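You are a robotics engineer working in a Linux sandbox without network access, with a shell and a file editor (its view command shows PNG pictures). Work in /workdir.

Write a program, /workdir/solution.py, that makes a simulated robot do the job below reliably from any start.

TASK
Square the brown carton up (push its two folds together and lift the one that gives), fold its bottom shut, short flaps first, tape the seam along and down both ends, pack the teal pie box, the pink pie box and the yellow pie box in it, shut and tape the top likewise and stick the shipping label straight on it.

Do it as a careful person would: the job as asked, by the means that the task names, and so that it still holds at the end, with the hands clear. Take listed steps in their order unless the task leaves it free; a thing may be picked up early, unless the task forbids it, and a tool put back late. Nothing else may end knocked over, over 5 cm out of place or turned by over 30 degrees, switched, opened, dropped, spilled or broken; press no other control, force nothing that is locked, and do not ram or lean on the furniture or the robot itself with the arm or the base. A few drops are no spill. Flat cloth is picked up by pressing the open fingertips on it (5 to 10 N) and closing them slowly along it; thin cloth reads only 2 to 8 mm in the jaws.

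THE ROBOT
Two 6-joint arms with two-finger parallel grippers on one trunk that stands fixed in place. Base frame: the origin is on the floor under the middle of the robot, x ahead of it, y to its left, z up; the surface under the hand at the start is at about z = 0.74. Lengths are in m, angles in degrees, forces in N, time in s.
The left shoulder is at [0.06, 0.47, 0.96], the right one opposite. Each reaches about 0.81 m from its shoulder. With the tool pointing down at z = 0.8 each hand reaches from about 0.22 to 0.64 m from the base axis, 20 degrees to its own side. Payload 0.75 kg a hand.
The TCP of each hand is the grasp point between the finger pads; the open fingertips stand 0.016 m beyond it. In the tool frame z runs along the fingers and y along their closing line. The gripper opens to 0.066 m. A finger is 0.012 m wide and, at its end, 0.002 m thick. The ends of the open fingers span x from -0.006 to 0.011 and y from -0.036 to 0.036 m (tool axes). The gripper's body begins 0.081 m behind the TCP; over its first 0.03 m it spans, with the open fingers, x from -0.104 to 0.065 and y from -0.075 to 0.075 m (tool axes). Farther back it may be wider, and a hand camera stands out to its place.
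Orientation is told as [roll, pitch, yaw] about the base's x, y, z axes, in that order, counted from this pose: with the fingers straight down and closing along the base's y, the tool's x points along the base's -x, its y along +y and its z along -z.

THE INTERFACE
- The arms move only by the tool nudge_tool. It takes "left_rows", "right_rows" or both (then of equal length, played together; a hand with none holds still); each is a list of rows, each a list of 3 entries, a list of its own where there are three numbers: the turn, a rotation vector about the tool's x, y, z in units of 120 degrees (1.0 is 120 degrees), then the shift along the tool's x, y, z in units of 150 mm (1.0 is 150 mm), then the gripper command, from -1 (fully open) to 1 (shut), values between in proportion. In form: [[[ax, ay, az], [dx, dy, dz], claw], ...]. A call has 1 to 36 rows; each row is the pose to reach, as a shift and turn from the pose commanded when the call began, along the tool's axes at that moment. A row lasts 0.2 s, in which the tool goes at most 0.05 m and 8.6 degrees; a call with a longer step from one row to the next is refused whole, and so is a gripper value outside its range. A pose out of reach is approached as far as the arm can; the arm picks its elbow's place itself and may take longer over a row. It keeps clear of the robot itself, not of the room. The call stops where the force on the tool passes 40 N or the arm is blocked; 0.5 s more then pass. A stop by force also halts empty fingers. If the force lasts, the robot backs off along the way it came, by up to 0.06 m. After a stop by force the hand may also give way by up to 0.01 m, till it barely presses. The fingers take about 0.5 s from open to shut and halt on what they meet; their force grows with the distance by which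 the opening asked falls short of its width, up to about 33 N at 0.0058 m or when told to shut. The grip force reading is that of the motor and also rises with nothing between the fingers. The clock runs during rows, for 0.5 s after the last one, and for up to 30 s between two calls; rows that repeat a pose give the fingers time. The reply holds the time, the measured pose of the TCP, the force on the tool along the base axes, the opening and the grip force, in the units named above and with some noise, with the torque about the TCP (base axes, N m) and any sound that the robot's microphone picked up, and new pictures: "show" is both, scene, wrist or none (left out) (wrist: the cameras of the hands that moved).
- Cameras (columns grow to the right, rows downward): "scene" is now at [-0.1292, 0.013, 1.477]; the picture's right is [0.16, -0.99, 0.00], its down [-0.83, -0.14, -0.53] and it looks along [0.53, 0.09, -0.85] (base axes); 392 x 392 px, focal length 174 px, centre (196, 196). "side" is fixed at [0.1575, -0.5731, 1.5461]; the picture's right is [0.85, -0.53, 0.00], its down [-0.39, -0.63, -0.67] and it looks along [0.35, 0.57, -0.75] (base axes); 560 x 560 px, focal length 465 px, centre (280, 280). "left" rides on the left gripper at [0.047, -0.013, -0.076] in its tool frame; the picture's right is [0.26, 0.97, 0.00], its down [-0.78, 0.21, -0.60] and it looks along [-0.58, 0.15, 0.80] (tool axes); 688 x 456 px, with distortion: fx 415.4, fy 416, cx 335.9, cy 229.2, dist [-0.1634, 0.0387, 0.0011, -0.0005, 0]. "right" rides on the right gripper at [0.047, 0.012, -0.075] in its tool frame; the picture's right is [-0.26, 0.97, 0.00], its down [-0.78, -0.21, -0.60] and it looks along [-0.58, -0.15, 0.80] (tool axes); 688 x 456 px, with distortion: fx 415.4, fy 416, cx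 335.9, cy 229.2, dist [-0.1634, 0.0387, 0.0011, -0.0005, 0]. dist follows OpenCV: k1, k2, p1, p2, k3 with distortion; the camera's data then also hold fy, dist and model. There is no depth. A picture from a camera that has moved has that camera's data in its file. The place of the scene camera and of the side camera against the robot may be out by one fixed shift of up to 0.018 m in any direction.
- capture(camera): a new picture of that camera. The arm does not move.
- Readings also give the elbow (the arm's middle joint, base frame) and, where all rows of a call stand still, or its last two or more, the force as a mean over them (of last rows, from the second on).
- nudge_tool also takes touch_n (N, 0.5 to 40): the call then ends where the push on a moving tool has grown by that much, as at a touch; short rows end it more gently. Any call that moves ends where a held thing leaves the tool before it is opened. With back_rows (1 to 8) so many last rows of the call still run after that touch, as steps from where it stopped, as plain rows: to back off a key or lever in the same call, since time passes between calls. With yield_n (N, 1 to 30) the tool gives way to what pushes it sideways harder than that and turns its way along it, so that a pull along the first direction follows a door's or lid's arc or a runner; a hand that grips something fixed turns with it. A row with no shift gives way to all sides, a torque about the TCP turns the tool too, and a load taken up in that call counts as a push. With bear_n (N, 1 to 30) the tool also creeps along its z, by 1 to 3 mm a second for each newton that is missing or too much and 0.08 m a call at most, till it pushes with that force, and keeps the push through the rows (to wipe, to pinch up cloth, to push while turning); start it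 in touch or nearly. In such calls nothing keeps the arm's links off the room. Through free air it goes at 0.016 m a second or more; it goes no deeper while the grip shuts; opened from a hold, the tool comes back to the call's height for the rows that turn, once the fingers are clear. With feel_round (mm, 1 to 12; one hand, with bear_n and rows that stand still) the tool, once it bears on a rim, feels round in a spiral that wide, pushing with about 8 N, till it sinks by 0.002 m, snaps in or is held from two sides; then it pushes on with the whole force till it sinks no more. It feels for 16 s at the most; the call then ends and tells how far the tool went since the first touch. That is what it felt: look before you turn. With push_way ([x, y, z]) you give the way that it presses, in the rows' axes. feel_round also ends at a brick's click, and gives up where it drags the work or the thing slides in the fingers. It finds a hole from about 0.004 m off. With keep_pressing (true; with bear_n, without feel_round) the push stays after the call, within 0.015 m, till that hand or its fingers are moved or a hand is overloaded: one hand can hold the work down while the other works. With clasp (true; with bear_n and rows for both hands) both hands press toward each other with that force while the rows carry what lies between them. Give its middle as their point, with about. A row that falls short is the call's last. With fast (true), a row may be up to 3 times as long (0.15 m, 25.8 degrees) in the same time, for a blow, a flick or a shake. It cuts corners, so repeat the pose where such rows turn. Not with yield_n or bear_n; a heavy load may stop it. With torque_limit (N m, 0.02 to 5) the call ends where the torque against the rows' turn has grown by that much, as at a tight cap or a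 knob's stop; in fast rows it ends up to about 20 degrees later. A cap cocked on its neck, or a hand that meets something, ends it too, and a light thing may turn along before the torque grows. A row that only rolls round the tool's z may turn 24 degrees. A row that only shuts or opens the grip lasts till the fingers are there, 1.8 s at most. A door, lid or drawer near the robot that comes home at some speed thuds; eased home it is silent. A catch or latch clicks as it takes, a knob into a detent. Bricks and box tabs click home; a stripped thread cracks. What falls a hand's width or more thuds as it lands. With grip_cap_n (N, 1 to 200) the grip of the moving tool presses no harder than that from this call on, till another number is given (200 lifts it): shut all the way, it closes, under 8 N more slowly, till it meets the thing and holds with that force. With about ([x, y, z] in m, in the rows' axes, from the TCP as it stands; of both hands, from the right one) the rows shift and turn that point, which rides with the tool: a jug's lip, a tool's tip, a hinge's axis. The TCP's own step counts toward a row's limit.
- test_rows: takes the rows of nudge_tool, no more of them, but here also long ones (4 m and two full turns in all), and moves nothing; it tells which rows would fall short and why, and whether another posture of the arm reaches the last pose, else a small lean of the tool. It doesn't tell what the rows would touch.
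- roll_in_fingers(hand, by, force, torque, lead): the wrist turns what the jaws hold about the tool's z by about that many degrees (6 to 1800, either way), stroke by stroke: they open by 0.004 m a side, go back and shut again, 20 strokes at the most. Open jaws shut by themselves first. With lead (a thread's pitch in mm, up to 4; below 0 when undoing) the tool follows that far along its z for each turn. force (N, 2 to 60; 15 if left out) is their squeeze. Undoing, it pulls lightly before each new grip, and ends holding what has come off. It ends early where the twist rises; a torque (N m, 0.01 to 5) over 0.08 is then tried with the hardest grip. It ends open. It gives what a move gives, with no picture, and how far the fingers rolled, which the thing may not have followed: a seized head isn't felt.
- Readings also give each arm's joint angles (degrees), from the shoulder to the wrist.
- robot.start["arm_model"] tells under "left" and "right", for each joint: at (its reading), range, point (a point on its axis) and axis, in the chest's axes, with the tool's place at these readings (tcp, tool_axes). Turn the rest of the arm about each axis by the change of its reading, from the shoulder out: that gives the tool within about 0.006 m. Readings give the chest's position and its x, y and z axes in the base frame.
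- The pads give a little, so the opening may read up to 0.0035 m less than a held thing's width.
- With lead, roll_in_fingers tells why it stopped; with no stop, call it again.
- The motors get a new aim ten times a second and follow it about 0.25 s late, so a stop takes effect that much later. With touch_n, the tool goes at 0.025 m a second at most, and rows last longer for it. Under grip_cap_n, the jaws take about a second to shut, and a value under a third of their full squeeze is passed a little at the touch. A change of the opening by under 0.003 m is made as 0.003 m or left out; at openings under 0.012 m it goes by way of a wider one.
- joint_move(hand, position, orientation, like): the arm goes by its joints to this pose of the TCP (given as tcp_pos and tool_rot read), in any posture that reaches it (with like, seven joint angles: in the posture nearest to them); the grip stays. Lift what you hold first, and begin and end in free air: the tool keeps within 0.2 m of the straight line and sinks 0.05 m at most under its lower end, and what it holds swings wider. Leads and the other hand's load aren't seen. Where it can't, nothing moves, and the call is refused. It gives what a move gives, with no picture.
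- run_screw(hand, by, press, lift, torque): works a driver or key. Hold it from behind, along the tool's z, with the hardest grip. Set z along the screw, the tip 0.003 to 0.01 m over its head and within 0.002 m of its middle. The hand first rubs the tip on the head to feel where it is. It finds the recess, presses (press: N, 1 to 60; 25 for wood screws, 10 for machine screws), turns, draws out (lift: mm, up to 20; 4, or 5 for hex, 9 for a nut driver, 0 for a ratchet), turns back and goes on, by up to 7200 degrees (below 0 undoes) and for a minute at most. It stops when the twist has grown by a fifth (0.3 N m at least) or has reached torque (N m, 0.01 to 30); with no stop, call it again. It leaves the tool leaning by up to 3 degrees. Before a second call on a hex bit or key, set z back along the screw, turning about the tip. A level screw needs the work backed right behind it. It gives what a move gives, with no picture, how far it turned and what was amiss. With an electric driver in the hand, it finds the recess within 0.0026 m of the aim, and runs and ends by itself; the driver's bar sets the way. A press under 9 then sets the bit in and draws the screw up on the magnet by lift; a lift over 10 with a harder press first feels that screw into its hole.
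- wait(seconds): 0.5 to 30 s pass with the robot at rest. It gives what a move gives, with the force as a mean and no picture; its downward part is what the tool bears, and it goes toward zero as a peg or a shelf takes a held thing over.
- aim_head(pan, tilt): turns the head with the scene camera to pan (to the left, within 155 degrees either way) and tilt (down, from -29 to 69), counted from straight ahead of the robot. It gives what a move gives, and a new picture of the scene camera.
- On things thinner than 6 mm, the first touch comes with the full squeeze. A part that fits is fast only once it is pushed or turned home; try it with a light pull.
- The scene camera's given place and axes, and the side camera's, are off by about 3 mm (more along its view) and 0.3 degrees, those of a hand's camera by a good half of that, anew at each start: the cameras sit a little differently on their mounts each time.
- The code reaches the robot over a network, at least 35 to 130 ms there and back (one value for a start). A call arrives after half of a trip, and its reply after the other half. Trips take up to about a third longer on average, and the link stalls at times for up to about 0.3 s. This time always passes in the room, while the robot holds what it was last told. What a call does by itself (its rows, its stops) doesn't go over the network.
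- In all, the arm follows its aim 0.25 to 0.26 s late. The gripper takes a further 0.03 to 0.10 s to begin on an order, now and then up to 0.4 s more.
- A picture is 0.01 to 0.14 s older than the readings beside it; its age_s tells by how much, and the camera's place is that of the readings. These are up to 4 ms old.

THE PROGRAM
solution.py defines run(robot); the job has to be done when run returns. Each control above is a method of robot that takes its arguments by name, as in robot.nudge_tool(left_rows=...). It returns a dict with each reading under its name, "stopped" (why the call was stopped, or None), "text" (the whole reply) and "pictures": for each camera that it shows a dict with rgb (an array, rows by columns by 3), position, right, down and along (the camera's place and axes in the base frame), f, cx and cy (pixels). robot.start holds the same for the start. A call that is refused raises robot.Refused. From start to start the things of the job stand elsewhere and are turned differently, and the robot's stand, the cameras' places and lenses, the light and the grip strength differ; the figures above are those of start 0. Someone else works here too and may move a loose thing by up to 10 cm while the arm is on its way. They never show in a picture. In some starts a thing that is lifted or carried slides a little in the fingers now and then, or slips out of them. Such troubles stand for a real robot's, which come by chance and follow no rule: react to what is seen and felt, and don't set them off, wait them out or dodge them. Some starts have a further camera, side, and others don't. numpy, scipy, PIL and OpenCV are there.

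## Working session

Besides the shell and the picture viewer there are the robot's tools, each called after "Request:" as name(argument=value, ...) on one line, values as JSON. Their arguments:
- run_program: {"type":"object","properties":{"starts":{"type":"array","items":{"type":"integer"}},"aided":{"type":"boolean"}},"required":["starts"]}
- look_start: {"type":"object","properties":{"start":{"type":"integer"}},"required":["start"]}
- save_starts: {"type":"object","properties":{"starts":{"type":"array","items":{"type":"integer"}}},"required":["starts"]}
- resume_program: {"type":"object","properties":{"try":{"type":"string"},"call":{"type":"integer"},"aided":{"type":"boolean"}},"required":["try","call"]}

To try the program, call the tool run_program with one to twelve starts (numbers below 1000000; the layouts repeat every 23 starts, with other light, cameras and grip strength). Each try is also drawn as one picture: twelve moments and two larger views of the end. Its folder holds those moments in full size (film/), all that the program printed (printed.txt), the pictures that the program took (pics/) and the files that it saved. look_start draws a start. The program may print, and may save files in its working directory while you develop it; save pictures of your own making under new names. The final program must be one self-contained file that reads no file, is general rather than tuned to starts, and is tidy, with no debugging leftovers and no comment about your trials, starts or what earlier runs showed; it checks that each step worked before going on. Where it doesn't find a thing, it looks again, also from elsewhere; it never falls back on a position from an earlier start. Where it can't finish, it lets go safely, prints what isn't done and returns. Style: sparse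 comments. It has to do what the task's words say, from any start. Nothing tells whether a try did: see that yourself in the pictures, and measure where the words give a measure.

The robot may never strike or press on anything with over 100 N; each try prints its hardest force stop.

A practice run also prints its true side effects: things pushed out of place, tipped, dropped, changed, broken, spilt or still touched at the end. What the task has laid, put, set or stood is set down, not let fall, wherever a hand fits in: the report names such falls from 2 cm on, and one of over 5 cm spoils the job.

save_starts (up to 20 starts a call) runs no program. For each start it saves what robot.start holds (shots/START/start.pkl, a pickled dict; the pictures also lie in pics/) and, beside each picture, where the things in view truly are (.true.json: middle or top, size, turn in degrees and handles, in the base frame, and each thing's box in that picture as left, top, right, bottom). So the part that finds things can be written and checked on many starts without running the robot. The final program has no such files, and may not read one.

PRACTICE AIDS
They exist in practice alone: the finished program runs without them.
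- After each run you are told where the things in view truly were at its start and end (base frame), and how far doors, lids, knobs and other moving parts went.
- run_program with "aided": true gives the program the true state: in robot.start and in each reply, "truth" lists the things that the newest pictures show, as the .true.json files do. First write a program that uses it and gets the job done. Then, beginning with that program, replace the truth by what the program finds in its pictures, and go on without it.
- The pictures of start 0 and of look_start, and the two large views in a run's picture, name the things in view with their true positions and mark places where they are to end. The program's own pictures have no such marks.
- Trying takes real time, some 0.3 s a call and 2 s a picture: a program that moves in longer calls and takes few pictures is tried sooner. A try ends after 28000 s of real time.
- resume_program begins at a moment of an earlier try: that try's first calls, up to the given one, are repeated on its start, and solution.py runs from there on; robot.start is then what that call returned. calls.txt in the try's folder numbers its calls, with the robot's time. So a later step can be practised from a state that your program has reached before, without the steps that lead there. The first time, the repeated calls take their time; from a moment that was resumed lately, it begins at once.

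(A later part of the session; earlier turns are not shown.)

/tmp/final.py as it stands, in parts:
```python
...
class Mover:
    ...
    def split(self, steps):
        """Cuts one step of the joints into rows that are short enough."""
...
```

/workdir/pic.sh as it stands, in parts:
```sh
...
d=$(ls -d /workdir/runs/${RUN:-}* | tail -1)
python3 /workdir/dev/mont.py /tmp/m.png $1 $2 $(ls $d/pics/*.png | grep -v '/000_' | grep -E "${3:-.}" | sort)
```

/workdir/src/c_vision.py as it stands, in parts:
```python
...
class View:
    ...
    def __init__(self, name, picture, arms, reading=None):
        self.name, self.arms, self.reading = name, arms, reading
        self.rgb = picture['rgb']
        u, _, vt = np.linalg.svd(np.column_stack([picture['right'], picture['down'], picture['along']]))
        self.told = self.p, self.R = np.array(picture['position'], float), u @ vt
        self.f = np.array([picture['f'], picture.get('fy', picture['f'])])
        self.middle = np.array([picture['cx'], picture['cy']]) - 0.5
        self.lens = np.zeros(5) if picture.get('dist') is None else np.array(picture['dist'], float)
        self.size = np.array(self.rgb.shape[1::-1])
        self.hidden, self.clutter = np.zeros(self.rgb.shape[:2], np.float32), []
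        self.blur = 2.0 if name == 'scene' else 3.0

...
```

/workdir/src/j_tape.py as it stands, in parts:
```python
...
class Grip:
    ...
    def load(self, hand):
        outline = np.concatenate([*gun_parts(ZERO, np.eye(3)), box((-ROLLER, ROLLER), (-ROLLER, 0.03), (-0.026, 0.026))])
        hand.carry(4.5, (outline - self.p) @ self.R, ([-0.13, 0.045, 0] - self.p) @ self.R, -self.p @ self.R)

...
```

View /tmp/m.png

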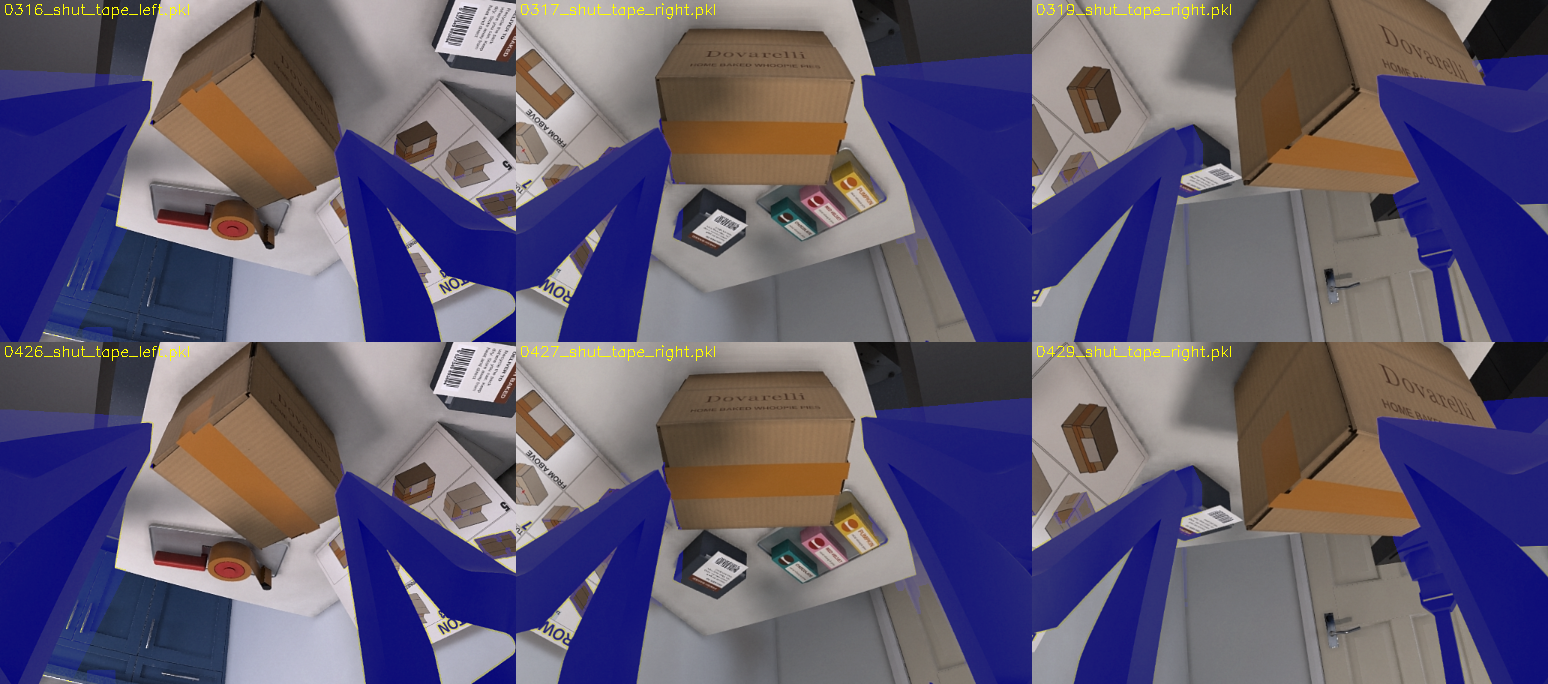

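Request:
run_program(starts=[100,101,102,103,104,105,110,111])

```text
start 100: the program ran to its end; ended at 1242 s after 724 calls; force stops 0; side effects: none; picture: runs/099_start100/film.png
truly, at the start (base frame, m): brown carton middle [0.363, -0.083, 0.742], turned -91.0 degrees; pie box middle [0.367, 0.152, 0.762], turned -21.0 degrees; brown carton inside top [0.319, -0.083, 0.818], turned -91.0 degrees; pie box middle [0.395, 0.226, 0.762], turned -21.0 degrees; pie box middle [0.424, 0.301, 0.762], turned -21.0 degrees; shipping label middle [0.597, 0.146, 0.815], turned -99.0 degrees; brown carton left wall middle [0.364, -0.053, 0.748], turned to 2.0 degrees (shut 90.0, open 0.0); order tray middle [0.395, 0.226, 0.745], turned -111.0 degrees; brown carton left bottom flap middle [0.279, -0.052, 0.748], turned to 0.0 degrees (shut 90.0, open 0.0); brown carton front bottom flap middle [0.275, -0.082, 0.742], turned to 0.0 degrees (shut 90.0, open 0.0); brown carton left top flap middle [0.449, -0.054, 0.748], turned to 0.0 degrees (shut 90.0, open 0.0); brown carton front top flap middle [0.452, -0.084, 0.742], turned to 0.0 degrees (shut 90.0, open 0.0); brown carton back wall middle [0.362, -0.233, 0.751], turned to 178.0 degrees (shut 90.0, open 0.0); brown carton back bottom flap middle [0.273, -0.232, 0.751], turned to 0.0 degrees (shut 90.0, open 0.0); brown carton right wall middle [0.361, -0.263, 0.744], turned to 2.0 degrees (shut 90.0, open 0.0); brown carton back top flap middle [0.451, -0.234, 0.751], turned to 0.0 degrees (shut 90.0, open 0.0)
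truly, at the end (base frame, m): brown carton middle [0.354, -0.18, 0.792], turned 151.0 degrees; pie box middle [0.452, -0.152, 0.765], turned -121.0 degrees; brown carton inside top [0.392, -0.113, 0.748], turned 151.0 degrees; pie box middle [0.323, -0.077, 0.765], turned -115.0 degrees; pie box middle [0.389, -0.114, 0.762], turned -119.0 degrees; shipping label middle [0.406, -0.079, 0.845], turned -120.0 degrees; red tape gun middle [0.477, -0.485, 0.773], turned -16.0 degrees; tool tray middle [0.479, -0.478, 0.745], turned -103.0 degrees; brown carton front top flap middle [0.373, -0.146, 0.843], turned to 90.2 degrees (shut 90.0, open 0.0); brown carton left top flap middle [0.448, -0.146, 0.839], turned to 90.0 degrees (shut 90.0, open 0.0); order tray middle [0.395, 0.226, 0.745], turned -111.0 degrees; brown carton left wall middle [0.482, -0.163, 0.792], turned to 87.4 degrees (shut 90.0, open 0.0); brown carton back top flap middle [0.405, -0.076, 0.843], turned to 90.3 degrees (shut 90.0, open 0.0); brown carton right top flap middle [0.33, -0.076, 0.839], turned to 90.0 degrees (shut 90.0, open 0.0)
truly, parts that move: brown carton left wall turns from 90 (shut) to 0 (open) degrees: 2 at the start, 2 to 124.9 on the way, 87.4 at the end; brown carton left bottom flap turns from 90 (shut) to 0 (open) degrees: 0 at the start, 0 to 122.9 on the way, 89.7 at the end; brown carton front bottom flap turns from 90 (shut) to 0 (open) degrees: 0 at the start, -0.9 to 90.3 on the way, 90 at the end; brown carton left top flap turns from 90 (shut) to 0 (open) degrees: 0 at the start, 0 to 126.8 on the way, 90 at the end; brown carton front top flap turns from 90 (shut) to 0 (open) degrees: 0 at the start, -50.5 to 90.3 on the way, 90.2 at the end; brown carton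 back wall turns from 90 (shut) to 0 (open) degrees: 178 at the start, 55.1 to 178 on the way, 92.6 at the end; brown carton back bottom flap turns from 90 (shut) to 0 (open) degrees: 0 at the start, -1.6 to 90.3 on the way, 90 at the end; brown carton right wall turns from 90 (shut) to 0 (open) degrees: 2 at the start, 2 to 124.9 on the way, 87.4 at the end
The carton is packed, taped and labelled.

start 101: the program ran to its end; ended at 1362 s after 804 calls; force stops 0; side effects: none; picture: runs/099_start101/film.png
truly, at the start (base frame, m): brown carton middle [0.429, -0.1, 0.742], turned -103.0 degrees; pie box middle [0.448, 0.114, 0.762], turned -2.0 degrees; brown carton inside top [0.386, -0.09, 0.818], turned -103.0 degrees; pie box middle [0.451, 0.194, 0.762], turned -2.0 degrees; pie box middle [0.453, 0.274, 0.762], turned -2.0 degrees; shipping label middle [0.67, 0.162, 0.815], turned -119.0 degrees; brown carton left bottom flap middle [0.353, -0.052, 0.748], turned to 0.0 degrees (shut 90.0, open 0.0); brown carton front bottom flap middle [0.343, -0.08, 0.742], turned to 0.0 degrees (shut 90.0, open 0.0); brown carton left wall middle [0.436, -0.071, 0.748], turned to 2.0 degrees (shut 90.0, open 0.0); brown carton back bottom flap middle [0.309, -0.226, 0.751], turned to 0.0 degrees (shut 90.0, open 0.0); brown carton right bottom flap middle [0.306, -0.257, 0.744], turned to -0.0 degrees (shut 90.0, open 0.0); brown carton back wall middle [0.395, -0.246, 0.751], turned to 178.0 degrees (shut 90.0, open 0.0); brown carton left top flap middle [0.519, -0.09, 0.748], turned to 0.0 degrees (shut 90.0, open 0.0); brown carton right wall middle [0.389, -0.276, 0.744], turned to 2.0 degrees (shut 90.0, open 0.0); brown carton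 front top flap middle [0.516, -0.12, 0.742], turned to 0.0 degrees (shut 90.0, open 0.0); order tray middle [0.451, 0.194, 0.745], turned -92.0 degrees
truly, at the end (base frame, m): brown carton middle [0.362, -0.181, 0.792], turned 152.0 degrees; pie box middle [0.465, -0.149, 0.765], turned -114.0 degrees; brown carton inside top [0.398, -0.113, 0.748], turned 152.0 degrees; pie box middle [0.328, -0.08, 0.765], turned -115.0 degrees; pie box middle [0.395, -0.113, 0.762], turned -118.0 degrees; shipping label middle [0.413, -0.076, 0.845], turned -118.0 degrees; red tape gun middle [0.532, -0.496, 0.773], turned -16.0 degrees; tool tray middle [0.525, -0.486, 0.745], turned -104.0 degrees; brown carton front top flap middle [0.38, -0.147, 0.843], turned to 90.2 degrees (shut 90.0, open 0.0); brown carton left top flap middle [0.455, -0.145, 0.839], turned to 90.0 degrees (shut 90.0, open 0.0); brown carton left wall middle [0.489, -0.161, 0.792], turned to 87.4 degrees (shut 90.0, open 0.0); order tray middle [0.451, 0.194, 0.745], turned -92.0 degrees; brown carton right top flap middle [0.335, -0.078, 0.839], turned to 90.0 degrees (shut 90.0, open 0.0); brown carton back top flap middle [0.41, -0.076, 0.843], turned to 90.3 degrees (shut 90.0, open 0.0)
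truly, parts that move: brown carton left bottom flap turns from 90 (shut) to 0 (open) degrees: 0 at the start, -0.1 to 125.4 on the way, 89.7 at the end; brown carton front bottom flap turns from 90 (shut) to 0 (open) degrees: 0 at the start, -0.8 to 90.3 on the way, 90 at the end; brown carton left wall turns from 90 (shut) to 0 (open) degrees: 2 at the start, 2 to 124 on the way, 87.4 at the end; brown carton back bottom flap turns from 90 (shut) to 0 (open) degrees: 0 at the start, -1.7 to 90.3 on the way, 90 at the end; brown carton right bottom flap turns from 90 (shut) to 0 (open) degrees: -0 at the start, -0 to 108.3 on the way, 89.7 at the end; brown carton back wall turns from 90 (shut) to 0 (open) degrees: 178 at the start, 56 to 178 on the way, 92.6 at the end; brown carton left top flap turns from 90 (shut) to 0 (open) degrees: 0 at the start, 0 to 125.5 on the way, 90 at the end; brown carton right wall turns from 90 (shut) to 0 (open) degrees: 2 at the start, 2 to 124 on the way, 87.4 at the end
Trouble: the tape is not complete.
The carton is packed, taped and labelled.

start 102: the program ran to its end; ended at 1222 s after 723 calls; force stops 0; side effects: none; picture: runs/099_start102/film.png
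truly, at the start (base frame, m): brown carton middle [0.374, -0.115, 0.742], turned -76.0 degrees; pie box middle [0.364, 0.15, 0.762], turned -26.0 degrees; brown carton inside top [0.331, -0.126, 0.818], turned -76.0 degrees; pie box middle [0.4, 0.222, 0.762], turned -26.0 degrees; pie box middle [0.435, 0.294, 0.762], turned -26.0 degrees; shipping label middle [0.609, 0.121, 0.815], turned -102.0 degrees; brown carton left wall middle [0.367, -0.085, 0.748], turned to 2.0 degrees (shut 90.0, open 0.0); brown carton left bottom flap middle [0.285, -0.106, 0.748], turned to 0.0 degrees (shut 90.0, open 0.0); brown carton front bottom flap middle [0.288, -0.136, 0.742], turned to 0.0 degrees (shut 90.0, open 0.0); brown carton left top flap middle [0.449, -0.065, 0.748], turned to 0.0 degrees (shut 90.0, open 0.0); brown carton front top flap middle [0.46, -0.093, 0.742], turned to 0.0 degrees (shut 90.0, open 0.0); order tray middle [0.4, 0.222, 0.745], turned -116.0 degrees; brown carton back wall middle [0.411, -0.26, 0.751], turned to 178.0 degrees (shut 90.0, open 0.0); brown carton back bottom flap middle [0.325, -0.282, 0.751], turned to 0.0 degrees (shut 90.0, open 0.0); brown carton back top flap middle [0.497, -0.238, 0.751], turned to 0.0 degrees (shut 90.0, open 0.0); label feeder middle [0.635, 0.115, 0.777], turned -102.0 degrees
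truly, at the end (base frame, m): brown carton middle [0.358, -0.177, 0.792], turned 150.0 degrees; pie box middle [0.452, -0.15, 0.765], turned -119.0 degrees; brown carton inside top [0.396, -0.111, 0.748], turned 150.0 degrees; pie box middle [0.327, -0.071, 0.765], turned -116.0 degrees; pie box middle [0.39, -0.112, 0.761], turned -118.0 degrees; shipping label middle [0.409, -0.08, 0.845], turned -119.0 degrees; red tape gun middle [0.502, -0.54, 0.773], turned 3.0 degrees; tool tray middle [0.502, -0.538, 0.745], turned -88.0 degrees; brown carton front top flap middle [0.377, -0.144, 0.843], turned to 90.2 degrees (shut 90.0, open 0.0); brown carton left top flap middle [0.452, -0.144, 0.839], turned to 90.0 degrees (shut 90.0, open 0.0); order tray middle [0.4, 0.222, 0.745], turned -116.0 degrees; brown carton left wall middle [0.486, -0.162, 0.792], turned to 87.4 degrees (shut 90.0, open 0.0); brown carton back top flap middle [0.409, -0.074, 0.843], turned to 90.3 degrees (shut 90.0, open 0.0); brown carton right top flap middle [0.334, -0.074, 0.839], turned to 90.0 degrees (shut 90.0, open 0.0)
truly, parts that move: brown carton left wall turns from 90 (shut) to 0 (open) degrees: 2 at the start, 2 to 122 on the way, 87.4 at the end; brown carton left bottom flap turns from 90 (shut) to 0 (open) degrees: 0 at the start, 0 to 118 on the way, 89.7 at the end; brown carton front bottom flap turns from 90 (shut) to 0 (open) degrees: 0 at the start, -1.2 to 90.3 on the way, 90 at the end; brown carton left top flap turns from 90 (shut) to 0 (open) degrees: 0 at the start, 0 to 125.5 on the way, 90 at the end; brown carton front top flap turns from 90 (shut) to 0 (open) degrees: 0 at the start, -50.6 to 90.3 on the way, 90.2 at the end; brown carton back wall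 turns from 90 (shut) to 0 (open) degrees: 178 at the start, 58 to 178 on the way, 92.6 at the end; brown carton back bottom flap turns from 90 (shut) to 0 (open) degrees: 0 at the start, -1.6 to 90.3 on the way, 90 at the end; brown carton back top flap turns from 90 (shut) to 0 (open) degrees: 0 at the start, -5.6 to 90.3 on the way, 90.3 at the end
Trouble: a move was stopped: stopped in row 4 (left hand): the held thing left the tool; the commanded pose is now the measured one.
The carton is packed, taped and labelled.

start 103: the program ran to its end; ended at 1226 s after 706 calls; force stops 0; side effects: none; picture: runs/099_start103/film.png
truly, at the start (base frame, m): brown carton middle [0.403, -0.126, 0.742], turned -64.0 degrees; pie box middle [0.389, 0.121, 0.762], turned -18.0 degrees; brown carton inside top [0.363, -0.146, 0.818], turned -64.0 degrees; pie box middle [0.414, 0.197, 0.762], turned -18.0 degrees; pie box middle [0.44, 0.273, 0.762], turned -18.0 degrees; shipping label middle [0.611, 0.119, 0.815], turned -92.0 degrees; order tray middle [0.414, 0.197, 0.745], turned -108.0 degrees; brown carton left bottom flap middle [0.313, -0.136, 0.748], turned to 0.0 degrees (shut 90.0, open 0.0); brown carton left wall middle [0.39, -0.099, 0.748], turned to 2.0 degrees (shut 90.0, open 0.0); brown carton front bottom flap middle [0.323, -0.165, 0.742], turned to 0.0 degrees (shut 90.0, open 0.0); brown carton left top flap middle [0.466, -0.062, 0.748], turned to 0.0 degrees (shut 90.0, open 0.0); brown carton front top flap middle [0.483, -0.087, 0.742], turned to 0.0 degrees (shut 90.0, open 0.0); label feeder middle [0.637, 0.118, 0.777], turned -92.0 degrees; brown carton back bottom flap middle [0.388, -0.3, 0.751], turned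 to 0.0 degrees (shut 90.0, open 0.0); brown carton back wall middle [0.468, -0.261, 0.751], turned to 178.0 degrees (shut 90.0, open 0.0); brown carton right bottom flap middle [0.405, -0.325, 0.744], turned to -0.0 degrees (shut 90.0, open 0.0)
truly, at the end (base frame, m): brown carton middle [0.365, -0.185, 0.792], turned 152.0 degrees; pie box middle [0.462, -0.153, 0.765], turned -118.0 degrees; brown carton inside top [0.401, -0.117, 0.748], turned 152.0 degrees; pie box middle [0.332, -0.079, 0.765], turned -115.0 degrees; pie box middle [0.398, -0.116, 0.762], turned -118.0 degrees; shipping label middle [0.416, -0.083, 0.845], turned -118.0 degrees; red tape gun middle [0.473, -0.562, 0.773], turned 2.0 degrees; tool tray middle [0.468, -0.562, 0.745], turned -88.0 degrees; brown carton front top flap middle [0.383, -0.151, 0.843], turned to 90.2 degrees (shut 90.0, open 0.0); brown carton left top flap middle [0.458, -0.15, 0.839], turned to 90.0 degrees (shut 90.0, open 0.0); brown carton left wall middle [0.492, -0.166, 0.792], turned to 87.4 degrees (shut 90.0, open 0.0); order tray middle [0.414, 0.197, 0.745], turned -108.0 degrees; brown carton right top flap middle [0.339, -0.082, 0.839], turned to 90.0 degrees (shut 90.0, open 0.0); brown carton back top flap middle [0.414, -0.08, 0.843], turned to 90.3 degrees (shut 90.0, open 0.0)
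truly, parts that move: brown carton left bottom flap turns from 90 (shut) to 0 (open) degrees: 0 at the start, 0 to 124.9 on the way, 89.7 at the end; brown carton left wall turns from 90 (shut) to 0 (open) degrees: 2 at the start, 2 to 123.1 on the way, 87.4 at the end; brown carton front bottom flap turns from 90 (shut) to 0 (open) degrees: 0 at the start, -1.1 to 90.3 on the way, 90 at the end; brown carton left top flap turns from 90 (shut) to 0 (open) degrees: 0 at the start, 0 to 126.3 on the way, 90 at the end; brown carton front top flap turns from 90 (shut) to 0 (open) degrees: 0 at the start, -50.3 to 90.4 on the way, 90.2 at the end; brown carton back bottom flap turns from 90 (shut) to 0 (open) degrees: 0 at the start, -1.7 to 90.3 on the way, 90 at the end; brown carton back wall turns from 90 (shut) to 0 (open) degrees: 178 at the start, 56.9 to 178 on the way, 92.6 at the end; brown carton right bottom flap turns from 90 (shut) to 0 (open) degrees: -0 at the start, -0 to 109.4 on the way, 89.7 at the end
The carton is packed, taped and labelled.

start 104: the program ran to its end; ended at 1308 s after 756 calls; force stops 0; side effects: none; picture: runs/099_start104/film.png
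truly, at the start (base frame, m): brown carton middle [0.476, -0.132, 0.742], turned -100.0 degrees; pie box middle [0.539, 0.156, 0.762], turned 93.0 degrees; brown carton inside top [0.432, -0.125, 0.818], turned -100.0 degrees; pie box middle [0.46, 0.151, 0.762], turned 93.0 degrees; pie box middle [0.38, 0.147, 0.762], turned 93.0 degrees; shipping label middle [0.651, 0.116, 0.815], turned -73.0 degrees; order tray middle [0.46, 0.151, 0.745], turned 3.0 degrees; brown carton front bottom flap middle [0.389, -0.117, 0.742], turned to 0.0 degrees (shut 90.0, open 0.0); brown carton left bottom flap middle [0.398, -0.088, 0.748], turned to 0.0 degrees (shut 90.0, open 0.0); brown carton back bottom flap middle [0.363, -0.265, 0.751], turned to 0.0 degrees (shut 90.0, open 0.0); brown carton right bottom flap middle [0.361, -0.295, 0.744], turned to -0.0 degrees (shut 90.0, open 0.0); brown carton left wall middle [0.481, -0.103, 0.748], turned to 2.0 degrees (shut 90.0, open 0.0); brown carton back wall middle [0.45, -0.28, 0.751], turned to 178.0 degrees (shut 90.0, open 0.0); brown carton right wall middle [0.445, -0.31, 0.744], turned to 2.0 degrees (shut 90.0, open 0.0); brown carton left top flap middle [0.565, -0.117, 0.748], turned to 0.0 degrees (shut 90.0, open 0.0); brown carton front top flap middle [0.564, -0.148, 0.742], turned to 0.0 degrees (shut 90.0, open 0.0)
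truly, at the end (base frame, m): brown carton middle [0.356, -0.18, 0.792], turned 151.0 degrees; pie box middle [0.453, -0.154, 0.765], turned 60.0 degrees; brown carton inside top [0.394, -0.113, 0.748], turned 151.0 degrees; pie box middle [0.321, -0.076, 0.765], turned -115.0 degrees; pie box middle [0.39, -0.109, 0.762], turned -119.0 degrees; shipping label middle [0.406, -0.08, 0.845], turned -121.0 degrees; red tape gun middle [0.516, -0.539, 0.773], turned -18.0 degrees; tool tray middle [0.516, -0.535, 0.745], turned -106.0 degrees; brown carton front top flap middle [0.375, -0.147, 0.843], turned to 90.2 degrees (shut 90.0, open 0.0); brown carton left top flap middle [0.45, -0.146, 0.839], turned to 90.0 degrees (shut 90.0, open 0.0); brown carton left wall middle [0.484, -0.164, 0.792], turned to 87.4 degrees (shut 90.0, open 0.0); brown carton back top flap middle [0.407, -0.076, 0.843], turned to 90.3 degrees (shut 90.0, open 0.0); brown carton right top flap middle [0.332, -0.077, 0.839], turned to 90.0 degrees (shut 90.0, open 0.0)
truly, parts that move: brown carton front bottom flap turns from 90 (shut) to 0 (open) degrees: 0 at the start, -1.3 to 90.3 on the way, 90 at the end; brown carton left bottom flap turns from 90 (shut) to 0 (open) degrees: 0 at the start, 0 to 123 on the way, 89.7 at the end; brown carton back bottom flap turns from 90 (shut) to 0 (open) degrees: 0 at the start, -1.6 to 90.3 on the way, 90 at the end; brown carton right bottom flap turns from 90 (shut) to 0 (open) degrees: -0 at the start, -0 to 110.1 on the way, 89.7 at the end; brown carton left wall turns from 90 (shut) to 0 (open) degrees: 2 at the start, 2 to 122.3 on the way, 87.4 at the end; brown carton back wall turns from 90 (shut) to 0 (open) degrees: 178 at the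 start, 57.7 to 178 on the way, 92.6 at the end; brown carton right wall turns from 90 (shut) to 0 (open) degrees: 2 at the start, 2 to 122.3 on the way, 87.4 at the end; brown carton left top flap turns from 90 (shut) to 0 (open) degrees: 0 at the start, 0 to 126.9 on the way, 90 at the end
Trouble: the yellow pie box has been moved.
Trouble: a move was stopped: stopped in row 1 (left hand): the held thing left the tool; the commanded pose is now the measured one.
The carton is packed, taped and labelled.

start 105: the program ran to its end; ended at 1188 s after 706 calls; force stops 0; side effects: none; picture: runs/099_start105/film.png
truly, at the start (base frame, m): brown carton middle [0.45, -0.072, 0.742], turned -96.0 degrees; pie box middle [0.461, 0.123, 0.762], turned -3.0 degrees; brown carton inside top [0.406, -0.067, 0.818], turned -96.0 degrees; pie box middle [0.465, 0.203, 0.762], turned -3.0 degrees; pie box middle [0.469, 0.283, 0.762], turned -3.0 degrees; shipping label middle [0.66, 0.127, 0.815], turned -89.0 degrees; brown carton left bottom flap middle [0.369, -0.033, 0.748], turned to 0.0 degrees (shut 90.0, open 0.0); brown carton front bottom flap middle [0.362, -0.062, 0.742], turned to 0.0 degrees (shut 90.0, open 0.0); brown carton back bottom flap middle [0.346, -0.211, 0.751], turned to 0.0 degrees (shut 90.0, open 0.0); brown carton left wall middle [0.454, -0.042, 0.748], turned to 2.0 degrees (shut 90.0, open 0.0); brown carton back wall middle [0.434, -0.221, 0.751], turned to 178.0 degrees (shut 90.0, open 0.0); brown carton right wall middle [0.431, -0.251, 0.744], turned to 2.0 degrees (shut 90.0, open 0.0); brown carton left top flap middle [0.538, -0.051, 0.748], turned to 0.0 degrees (shut 90.0, open 0.0); brown carton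 front top flap middle [0.539, -0.081, 0.742], turned to 0.0 degrees (shut 90.0, open 0.0); order tray middle [0.465, 0.203, 0.745], turned -93.0 degrees; brown carton back top flap middle [0.523, -0.23, 0.751], turned to 0.0 degrees (shut 90.0, open 0.0)
truly, at the end (base frame, m): brown carton middle [0.348, -0.178, 0.792], turned 150.0 degrees; pie box middle [0.446, -0.146, 0.765], turned -117.0 degrees; brown carton inside top [0.386, -0.111, 0.748], turned 150.0 degrees; pie box middle [0.315, -0.071, 0.765], turned -117.0 degrees; pie box middle [0.379, -0.113, 0.762], turned -118.0 degrees; shipping label middle [0.401, -0.078, 0.845], turned -119.0 degrees; red tape gun middle [0.544, -0.464, 0.773], turned 10.0 degrees; brown carton front top flap middle [0.367, -0.145, 0.843], turned to 90.2 degrees (shut 90.0, open 0.0); tool tray middle [0.545, -0.462, 0.745], turned -79.0 degrees; brown carton left top flap middle [0.442, -0.145, 0.839], turned to 90.0 degrees (shut 90.0, open 0.0); brown carton left wall middle [0.476, -0.162, 0.792], turned to 87.4 degrees (shut 90.0, open 0.0); order tray middle [0.465, 0.203, 0.745], turned -93.0 degrees; brown carton back top flap middle [0.4, -0.074, 0.843], turned to 90.3 degrees (shut 90.0, open 0.0); brown carton right top flap middle [0.324, -0.074, 0.839], turned to 90.0 degrees (shut 90.0, open 0.0)
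truly, parts that move: brown carton left bottom flap turns from 90 (shut) to 0 (open) degrees: 0 at the start, 0 to 125.6 on the way, 89.7 at the end; brown carton front bottom flap turns from 90 (shut) to 0 (open) degrees: 0 at the start, -0.3 to 90.3 on the way, 90 at the end; brown carton back bottom flap turns from 90 (shut) to 0 (open) degrees: 0 at the start, -1.7 to 90.3 on the way, 90 at the end; brown carton left wall turns from 90 (shut) to 0 (open) degrees: 2 at the start, 2 to 124.4 on the way, 87.4 at the end; brown carton back wall turns from 90 (shut) to 0 (open) degrees: 178 at the start, 55.6 to 178 on the way, 92.6 at the end; brown carton right wall turns from 90 (shut) to 0 (open) degrees: 2 at the start, 2 to 124.4 on the way, 87.4 at the end; brown carton left top flap turns from 90 (shut) to 0 (open) degrees: 0 at the start, 0 to 127 on the way, 90 at the end; brown carton front top flap turns from 90 (shut) to 0 (open) degrees: 0 at the start, -50.4 to 90.3 on the way, 90.2 at the end
The carton is packed, taped and labelled.

start 110: the program ran to its end; ended at 1238 s after 705 calls; force stops 0; side effects: none; picture: runs/099_start110/film.png
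truly, at the start (base frame, m): brown carton middle [0.473, -0.077, 0.742], turned -68.0 degrees; pie box middle [0.437, 0.122, 0.762], turned 14.0 degrees; brown carton inside top [0.431, -0.094, 0.818], turned -68.0 degrees; pie box middle [0.418, 0.199, 0.762], turned 14.0 degrees; pie box middle [0.399, 0.277, 0.762], turned 14.0 degrees; shipping label middle [0.661, 0.119, 0.815], turned -85.0 degrees; brown carton left bottom flap middle [0.383, -0.081, 0.748], turned to 0.0 degrees (shut 90.0, open 0.0); brown carton front bottom flap middle [0.39, -0.111, 0.742], turned to 0.0 degrees (shut 90.0, open 0.0); order tray middle [0.418, 0.199, 0.745], turned -76.0 degrees; brown carton left wall middle [0.461, -0.049, 0.748], turned to 2.0 degrees (shut 90.0, open 0.0); brown carton back bottom flap middle [0.447, -0.249, 0.751], turned to 0.0 degrees (shut 90.0, open 0.0); brown carton right bottom flap middle [0.462, -0.276, 0.744], turned to -0.0 degrees (shut 90.0, open 0.0); brown carton back wall middle [0.529, -0.216, 0.751], turned to 178.0 degrees (shut 90.0, open 0.0); brown carton left top flap middle [0.54, -0.017, 0.748], turned to 0.0 degrees (shut 90.0, open 0.0); brown carton front top flap middle [0.555, -0.043, 0.742], turned to 0.0 degrees (shut 90.0, open 0.0); brown carton back top flap middle [0.612, -0.182, 0.751], turned to 0.0 degrees (shut 90.0, open 0.0)
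truly, at the end (base frame, m): brown carton middle [0.355, -0.18, 0.792], turned 149.0 degrees; pie box middle [0.448, -0.156, 0.765], turned 56.0 degrees; brown carton inside top [0.394, -0.114, 0.748], turned 149.0 degrees; pie box middle [0.325, -0.072, 0.765], turned 63.0 degrees; pie box middle [0.391, -0.11, 0.762], turned 59.0 degrees; shipping label middle [0.409, -0.082, 0.845], turned -121.0 degrees; red tape gun middle [0.511, -0.56, 0.773], turned -27.0 degrees; brown carton front top flap middle [0.374, -0.147, 0.843], turned to 90.2 degrees (shut 90.0, open 0.0); tool tray middle [0.517, -0.552, 0.745], turned -113.0 degrees; brown carton left top flap middle [0.449, -0.149, 0.839], turned to 90.0 degrees (shut 90.0, open 0.0); brown carton left wall middle [0.483, -0.167, 0.792], turned to 87.4 degrees (shut 90.0, open 0.0); order tray middle [0.418, 0.199, 0.745], turned -76.0 degrees; brown carton back top flap middle [0.408, -0.077, 0.843], turned to 90.3 degrees (shut 90.0, open 0.0); brown carton right top flap middle [0.333, -0.076, 0.839], turned to 90.0 degrees (shut 90.0, open 0.0)
truly, parts that move: brown carton left bottom flap turns from 90 (shut) to 0 (open) degrees: 0 at the start, 0 to 124.4 on the way, 89.7 at the end; brown carton front bottom flap turns from 90 (shut) to 0 (open) degrees: 0 at the start, -0.8 to 90.3 on the way, 90 at the end; brown carton left wall turns from 90 (shut) to 0 (open) degrees: 2 at the start, 2 to 123.5 on the way, 87.4 at the end; brown carton back bottom flap turns from 90 (shut) to 0 (open) degrees: 0 at the start, -1.7 to 90.3 on the way, 90 at the end; brown carton right bottom flap turns from 90 (shut) to 0 (open) degrees: -0 at the start, -0 to 109.8 on the way, 89.7 at the end; brown carton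 back wall turns from 90 (shut) to 0 (open) degrees: 178 at the start, 56.5 to 178 on the way, 92.6 at the end; brown carton left top flap turns from 90 (shut) to 0 (open) degrees: 0 at the start, 0 to 128.3 on the way, 90 at the end; brown carton front top flap turns from 90 (shut) to 0 (open) degrees: 0 at the start, -50.1 to 90.3 on the way, 90.2 at the end
The carton is packed, taped and labelled.

start 111: the program ran to its end; ended at 1240 s after 724 calls; force stops 0; side effects: none; picture: runs/099_start111/film.png
truly, at the start (base frame, m): brown carton middle [0.498, -0.133, 0.742], turned -120.0 degrees; pie box middle [0.447, 0.099, 0.762], turned -3.0 degrees; brown carton inside top [0.459, -0.111, 0.818], turned -120.0 degrees; pie box middle [0.451, 0.179, 0.762], turned -3.0 degrees; pie box middle [0.456, 0.259, 0.762], turned -3.0 degrees; shipping label middle [0.658, 0.121, 0.815], turned -77.0 degrees; brown carton front bottom flap middle [0.421, -0.089, 0.742], turned to 0.0 degrees (shut 90.0, open 0.0); brown carton left bottom flap middle [0.44, -0.064, 0.748], turned to 0.0 degrees (shut 90.0, open 0.0); brown carton back bottom flap middle [0.345, -0.218, 0.751], turned to 0.0 degrees (shut 90.0, open 0.0); order tray middle [0.451, 0.179, 0.745], turned -93.0 degrees; brown carton right bottom flap middle [0.334, -0.246, 0.744], turned to -0.0 degrees (shut 90.0, open 0.0); brown carton left wall middle [0.513, -0.107, 0.748], turned to 2.0 degrees (shut 90.0, open 0.0); brown carton back wall middle [0.422, -0.263, 0.751], turned to 178.0 degrees (shut 90.0, open 0.0); brown carton right wall middle [0.407, -0.289, 0.744], turned to 2.0 degrees (shut 90.0, open 0.0); brown carton left top flap middle [0.586, -0.15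, 0.748], turned to 0.0 degrees (shut 90.0, open 0.0); brown carton front top flap middle [0.575, -0.178, 0.742], turned to 0.0 degrees (shut 90.0, open 0.0)
truly, at the end (base frame, m): brown carton middle [0.364, -0.185, 0.792], turned 149.0 degrees; pie box middle [0.464, -0.162, 0.765], turned 62.0 degrees; brown carton inside top [0.404, -0.119, 0.748], turned 149.0 degrees; pie box middle [0.338, -0.082, 0.765], turned -117.0 degrees; pie box middle [0.403, -0.119, 0.762], turned -121.0 degrees; shipping label middle [0.418, -0.085, 0.845], turned -121.0 degrees; red tape gun middle [0.51, -0.517, 0.773], turned 6.0 degrees; tool tray middle [0.499, -0.518, 0.745], turned -84.0 degrees; brown carton front top flap middle [0.384, -0.153, 0.843], turned to 90.2 degrees (shut 90.0, open 0.0); brown carton left top flap middle [0.46, -0.154, 0.839], turned to 90.0 degrees (shut 90.0, open 0.0); brown carton left wall middle [0.493, -0.173, 0.792], turned to 87.9 degrees (shut 90.0, open 0.0); order tray middle [0.452, 0.192, 0.745], turned -94.0 degrees; brown carton right top flap middle [0.343, -0.082, 0.839], turned to 90.0 degrees (shut 90.0, open 0.0); brown carton back top flap middle [0.419, -0.083, 0.843], turned to 90.3 degrees (shut 90.0, open 0.0)
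truly, parts that move: brown carton front bottom flap turns from 90 (shut) to 0 (open) degrees: 0 at the start, -1.2 to 90.3 on the way, 90 at the end; brown carton left bottom flap turns from 90 (shut) to 0 (open) degrees: 0 at the start, 0 to 126.8 on the way, 89.7 at the end; brown carton back bottom flap turns from 90 (shut) to 0 (open) degrees: 0 at the start, -1.6 to 90.3 on the way, 90 at the end; brown carton right bottom flap turns from 90 (shut) to 0 (open) degrees: -0 at the start, -0 to 107 on the way, 89.7 at the end; brown carton left wall turns from 90 (shut) to 0 (open) degrees: 2 at the start, 2 to 124 on the way, 87.9 at the end; brown carton back wall turns from 90 (shut) to 0 (open) degrees: 178 at the start, 56 to 178 on the way, 92.1 at the end; brown carton right wall turns from 90 (shut) to 0 (open) degrees: 2 at the start, 2 to 124 on the way, 87.9 at the end; brown carton left top flap turns from 90 (shut) to 0 (open) degrees: 0 at the start, 0 to 127.5 on the way, 90 at the end
The carton is packed, taped and labelled.
```

```bash
cd /workdir && mkdir -p keep && cp solution.py keep/v099.py && cp -r src keep/src099; cat dev/ends.py; ls runs/099_start100 runs/099_start100/pics | tail -8; ls runs/099_start100/pics | wc -l; python3 dev/ends.py 099
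```

```text
exec(open('/workdir/dev/lib.py').read())
import re
I=[];N=[]
def warp(v,C,end):
    f,d=np.meshgrid(np.linspace(-.06,.06,120),np.linspace(-.005,.085,90)); P=C.at(end*(LONG/2+BOARD))+f[...,None]*C.far-d[...,None]*Z
    im=sample(v.rgb,v.pixel(P)).astype(float); return np.clip(im[...,::-1]*130/np.median(im),0,255).astype(np.uint8)
for d in sorted(sum([glob.glob('/workdir/runs/%s*'%a) for a in sys.argv[1:]],[])):
    run=d.split('/')[-1]; L=open(d+'/log.txt').read(); done=set()
    for m in re.finditer(r'c(\d+) look (\S+) \S+ \| exp .*? \| got (.*?) \|.*\nc(\d+) taped (\w)',L):
        if m[2] in done: continue
        done.add(m[2]); g=np.array(m[3].split(),float); g[:2]/=1e3; C=Standing(*g,inverted='2' not in m[2])
        I.append(np.vstack([warp(load(run,'%04d_'%int(m[4]))[0],C,-1),warp(load(run,'%04d_'%(int(m[1])-1))[0],C,1)])); N.append(run[9:]+('t ' if '2' in m[2] else 'b ')+m[5])
sheet(I,min(8,len(I)),names=N)
735_right.json
735_right.png
760_scene.json
760_scene.png
761_left.json
761_left.png
762_right.json
762_right.png
306Traceback (most recent call last):
  File "/workdir/dev/ends.py", line 8, in <module>
    run=d.split('/')[-1]; L=open(d+'/log.txt').read(); done=set()
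                            ~~~~^^^^^^^^^^^^^^
FileNotFoundError: [Errno 2] No such file or directory: '/workdir/runs/099_start100/log.txt'
```

View /tmp/m.png

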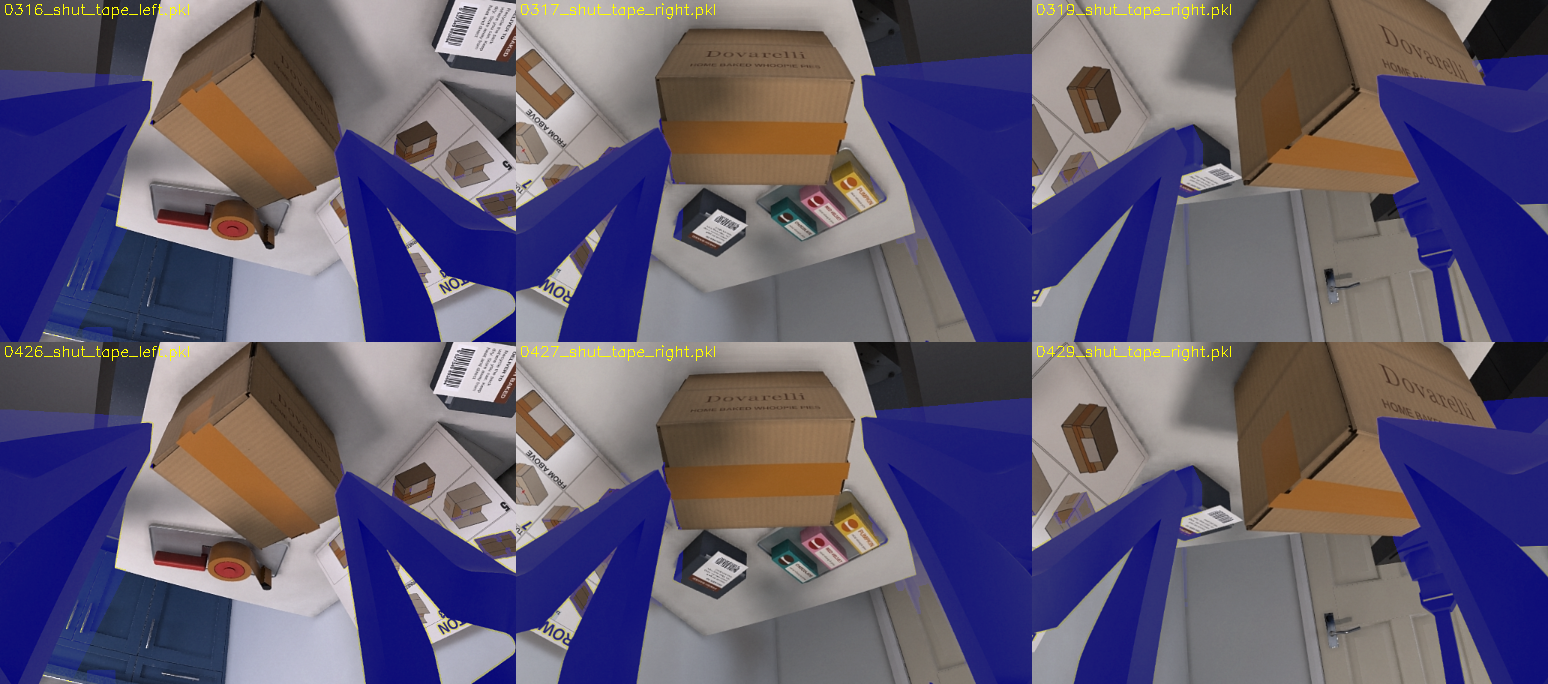

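```bash
cd /workdir && cat runs/099_start100/pics/762_right.json | head -c 600; cat > dev/fin.py <<'E'
# fin.py RUN..: for final builds: bottom tape (2 views), top tape (2 views), last look
import sys,glob,json,cv2,numpy as np
def crop(f,p,half):
    j=json.load(open(f[:-3]+'json')); d=np.array(p)-j['position']; z=d@j['along']; F=j.get('f') or j['fx']
    u,v=j['cx']+F*(d@j['right'])/z,j['cy']+F*(d@j['down'])/z; k=95/(F*half/z); im=cv2.imread(f)
    im=cv2.warpAffine(cv2.GaussianBlur(im,(0,0),.6),np.array([[k,0,95-k*u],[0,k,95-k*v]]),(190,190)).astype(float)
    return np.clip(im*110/np.median(im[50:140,50:140]),0,255).astype('u1')
rows=[]
for d in sorted(sum([glob.glob('/workdir/runs/%s*'%a) for a in sys.argv[1:]],[])):
    P=sorted(glob.glob(d+'/pics/*.png'),key=lambda f:int(f.split('/')[-1].split('_')[0])); N=[f.split('_')[-1][0:2] for f in P]
    J=lambda i:json.load(open(P[i][:-3]+'json'))
    T=[i for i in range(3,len(P)) if N[i-3:i+1]==['sc','le','ri','ri'] and J(i)['position'][1]>-.42 and J(i)['position'][2]<1.13 and J(i)['position'][0]>.5]
    zs=[J(i)['position'][2] for i in T]; hi=[i for i,z in zip(T,zs) if z>min(zs)+.035]; I=[]
    for i,z in ((hi[-1],.915),(T[-1],.842)): I+=[crop(P[i-2],(.37,-.09,z-.015),.13),crop(P[i],(.49,-.165,z-.02),.1)]
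    I.append(crop(P[-1],(.4,-.113,.842),.13)); r=np.hstack(I); cv2.putText(r,d.split('start')[1],(3,16),0,.6,(0,255,255),2); rows.append(r)
rows+=[rows[0]*0]*(len(rows)%2)
cv2.imwrite('/tmp/m.png',np.vstack([np.hstack(rows[i:i+2]) for i in range(0,len(rows),2)]))
E
python3 dev/fin.py 099
```

```text
{"position": [0.3104, -0.3135, 1.1512], "right": [-0.9294, 0.3678, 0.0327], "down": [0.2946, 0.6853, 0.666], "along": [0.2226, 0.6286, -0.7452], "f": 415.4, "cx": 335.9, "cy": 229.2, "fy": 416.0, "dist": [-0.1634, 0.0387, 0.0011, -0.0005, 0], "model": "radial", "age_s": 0.03}
```

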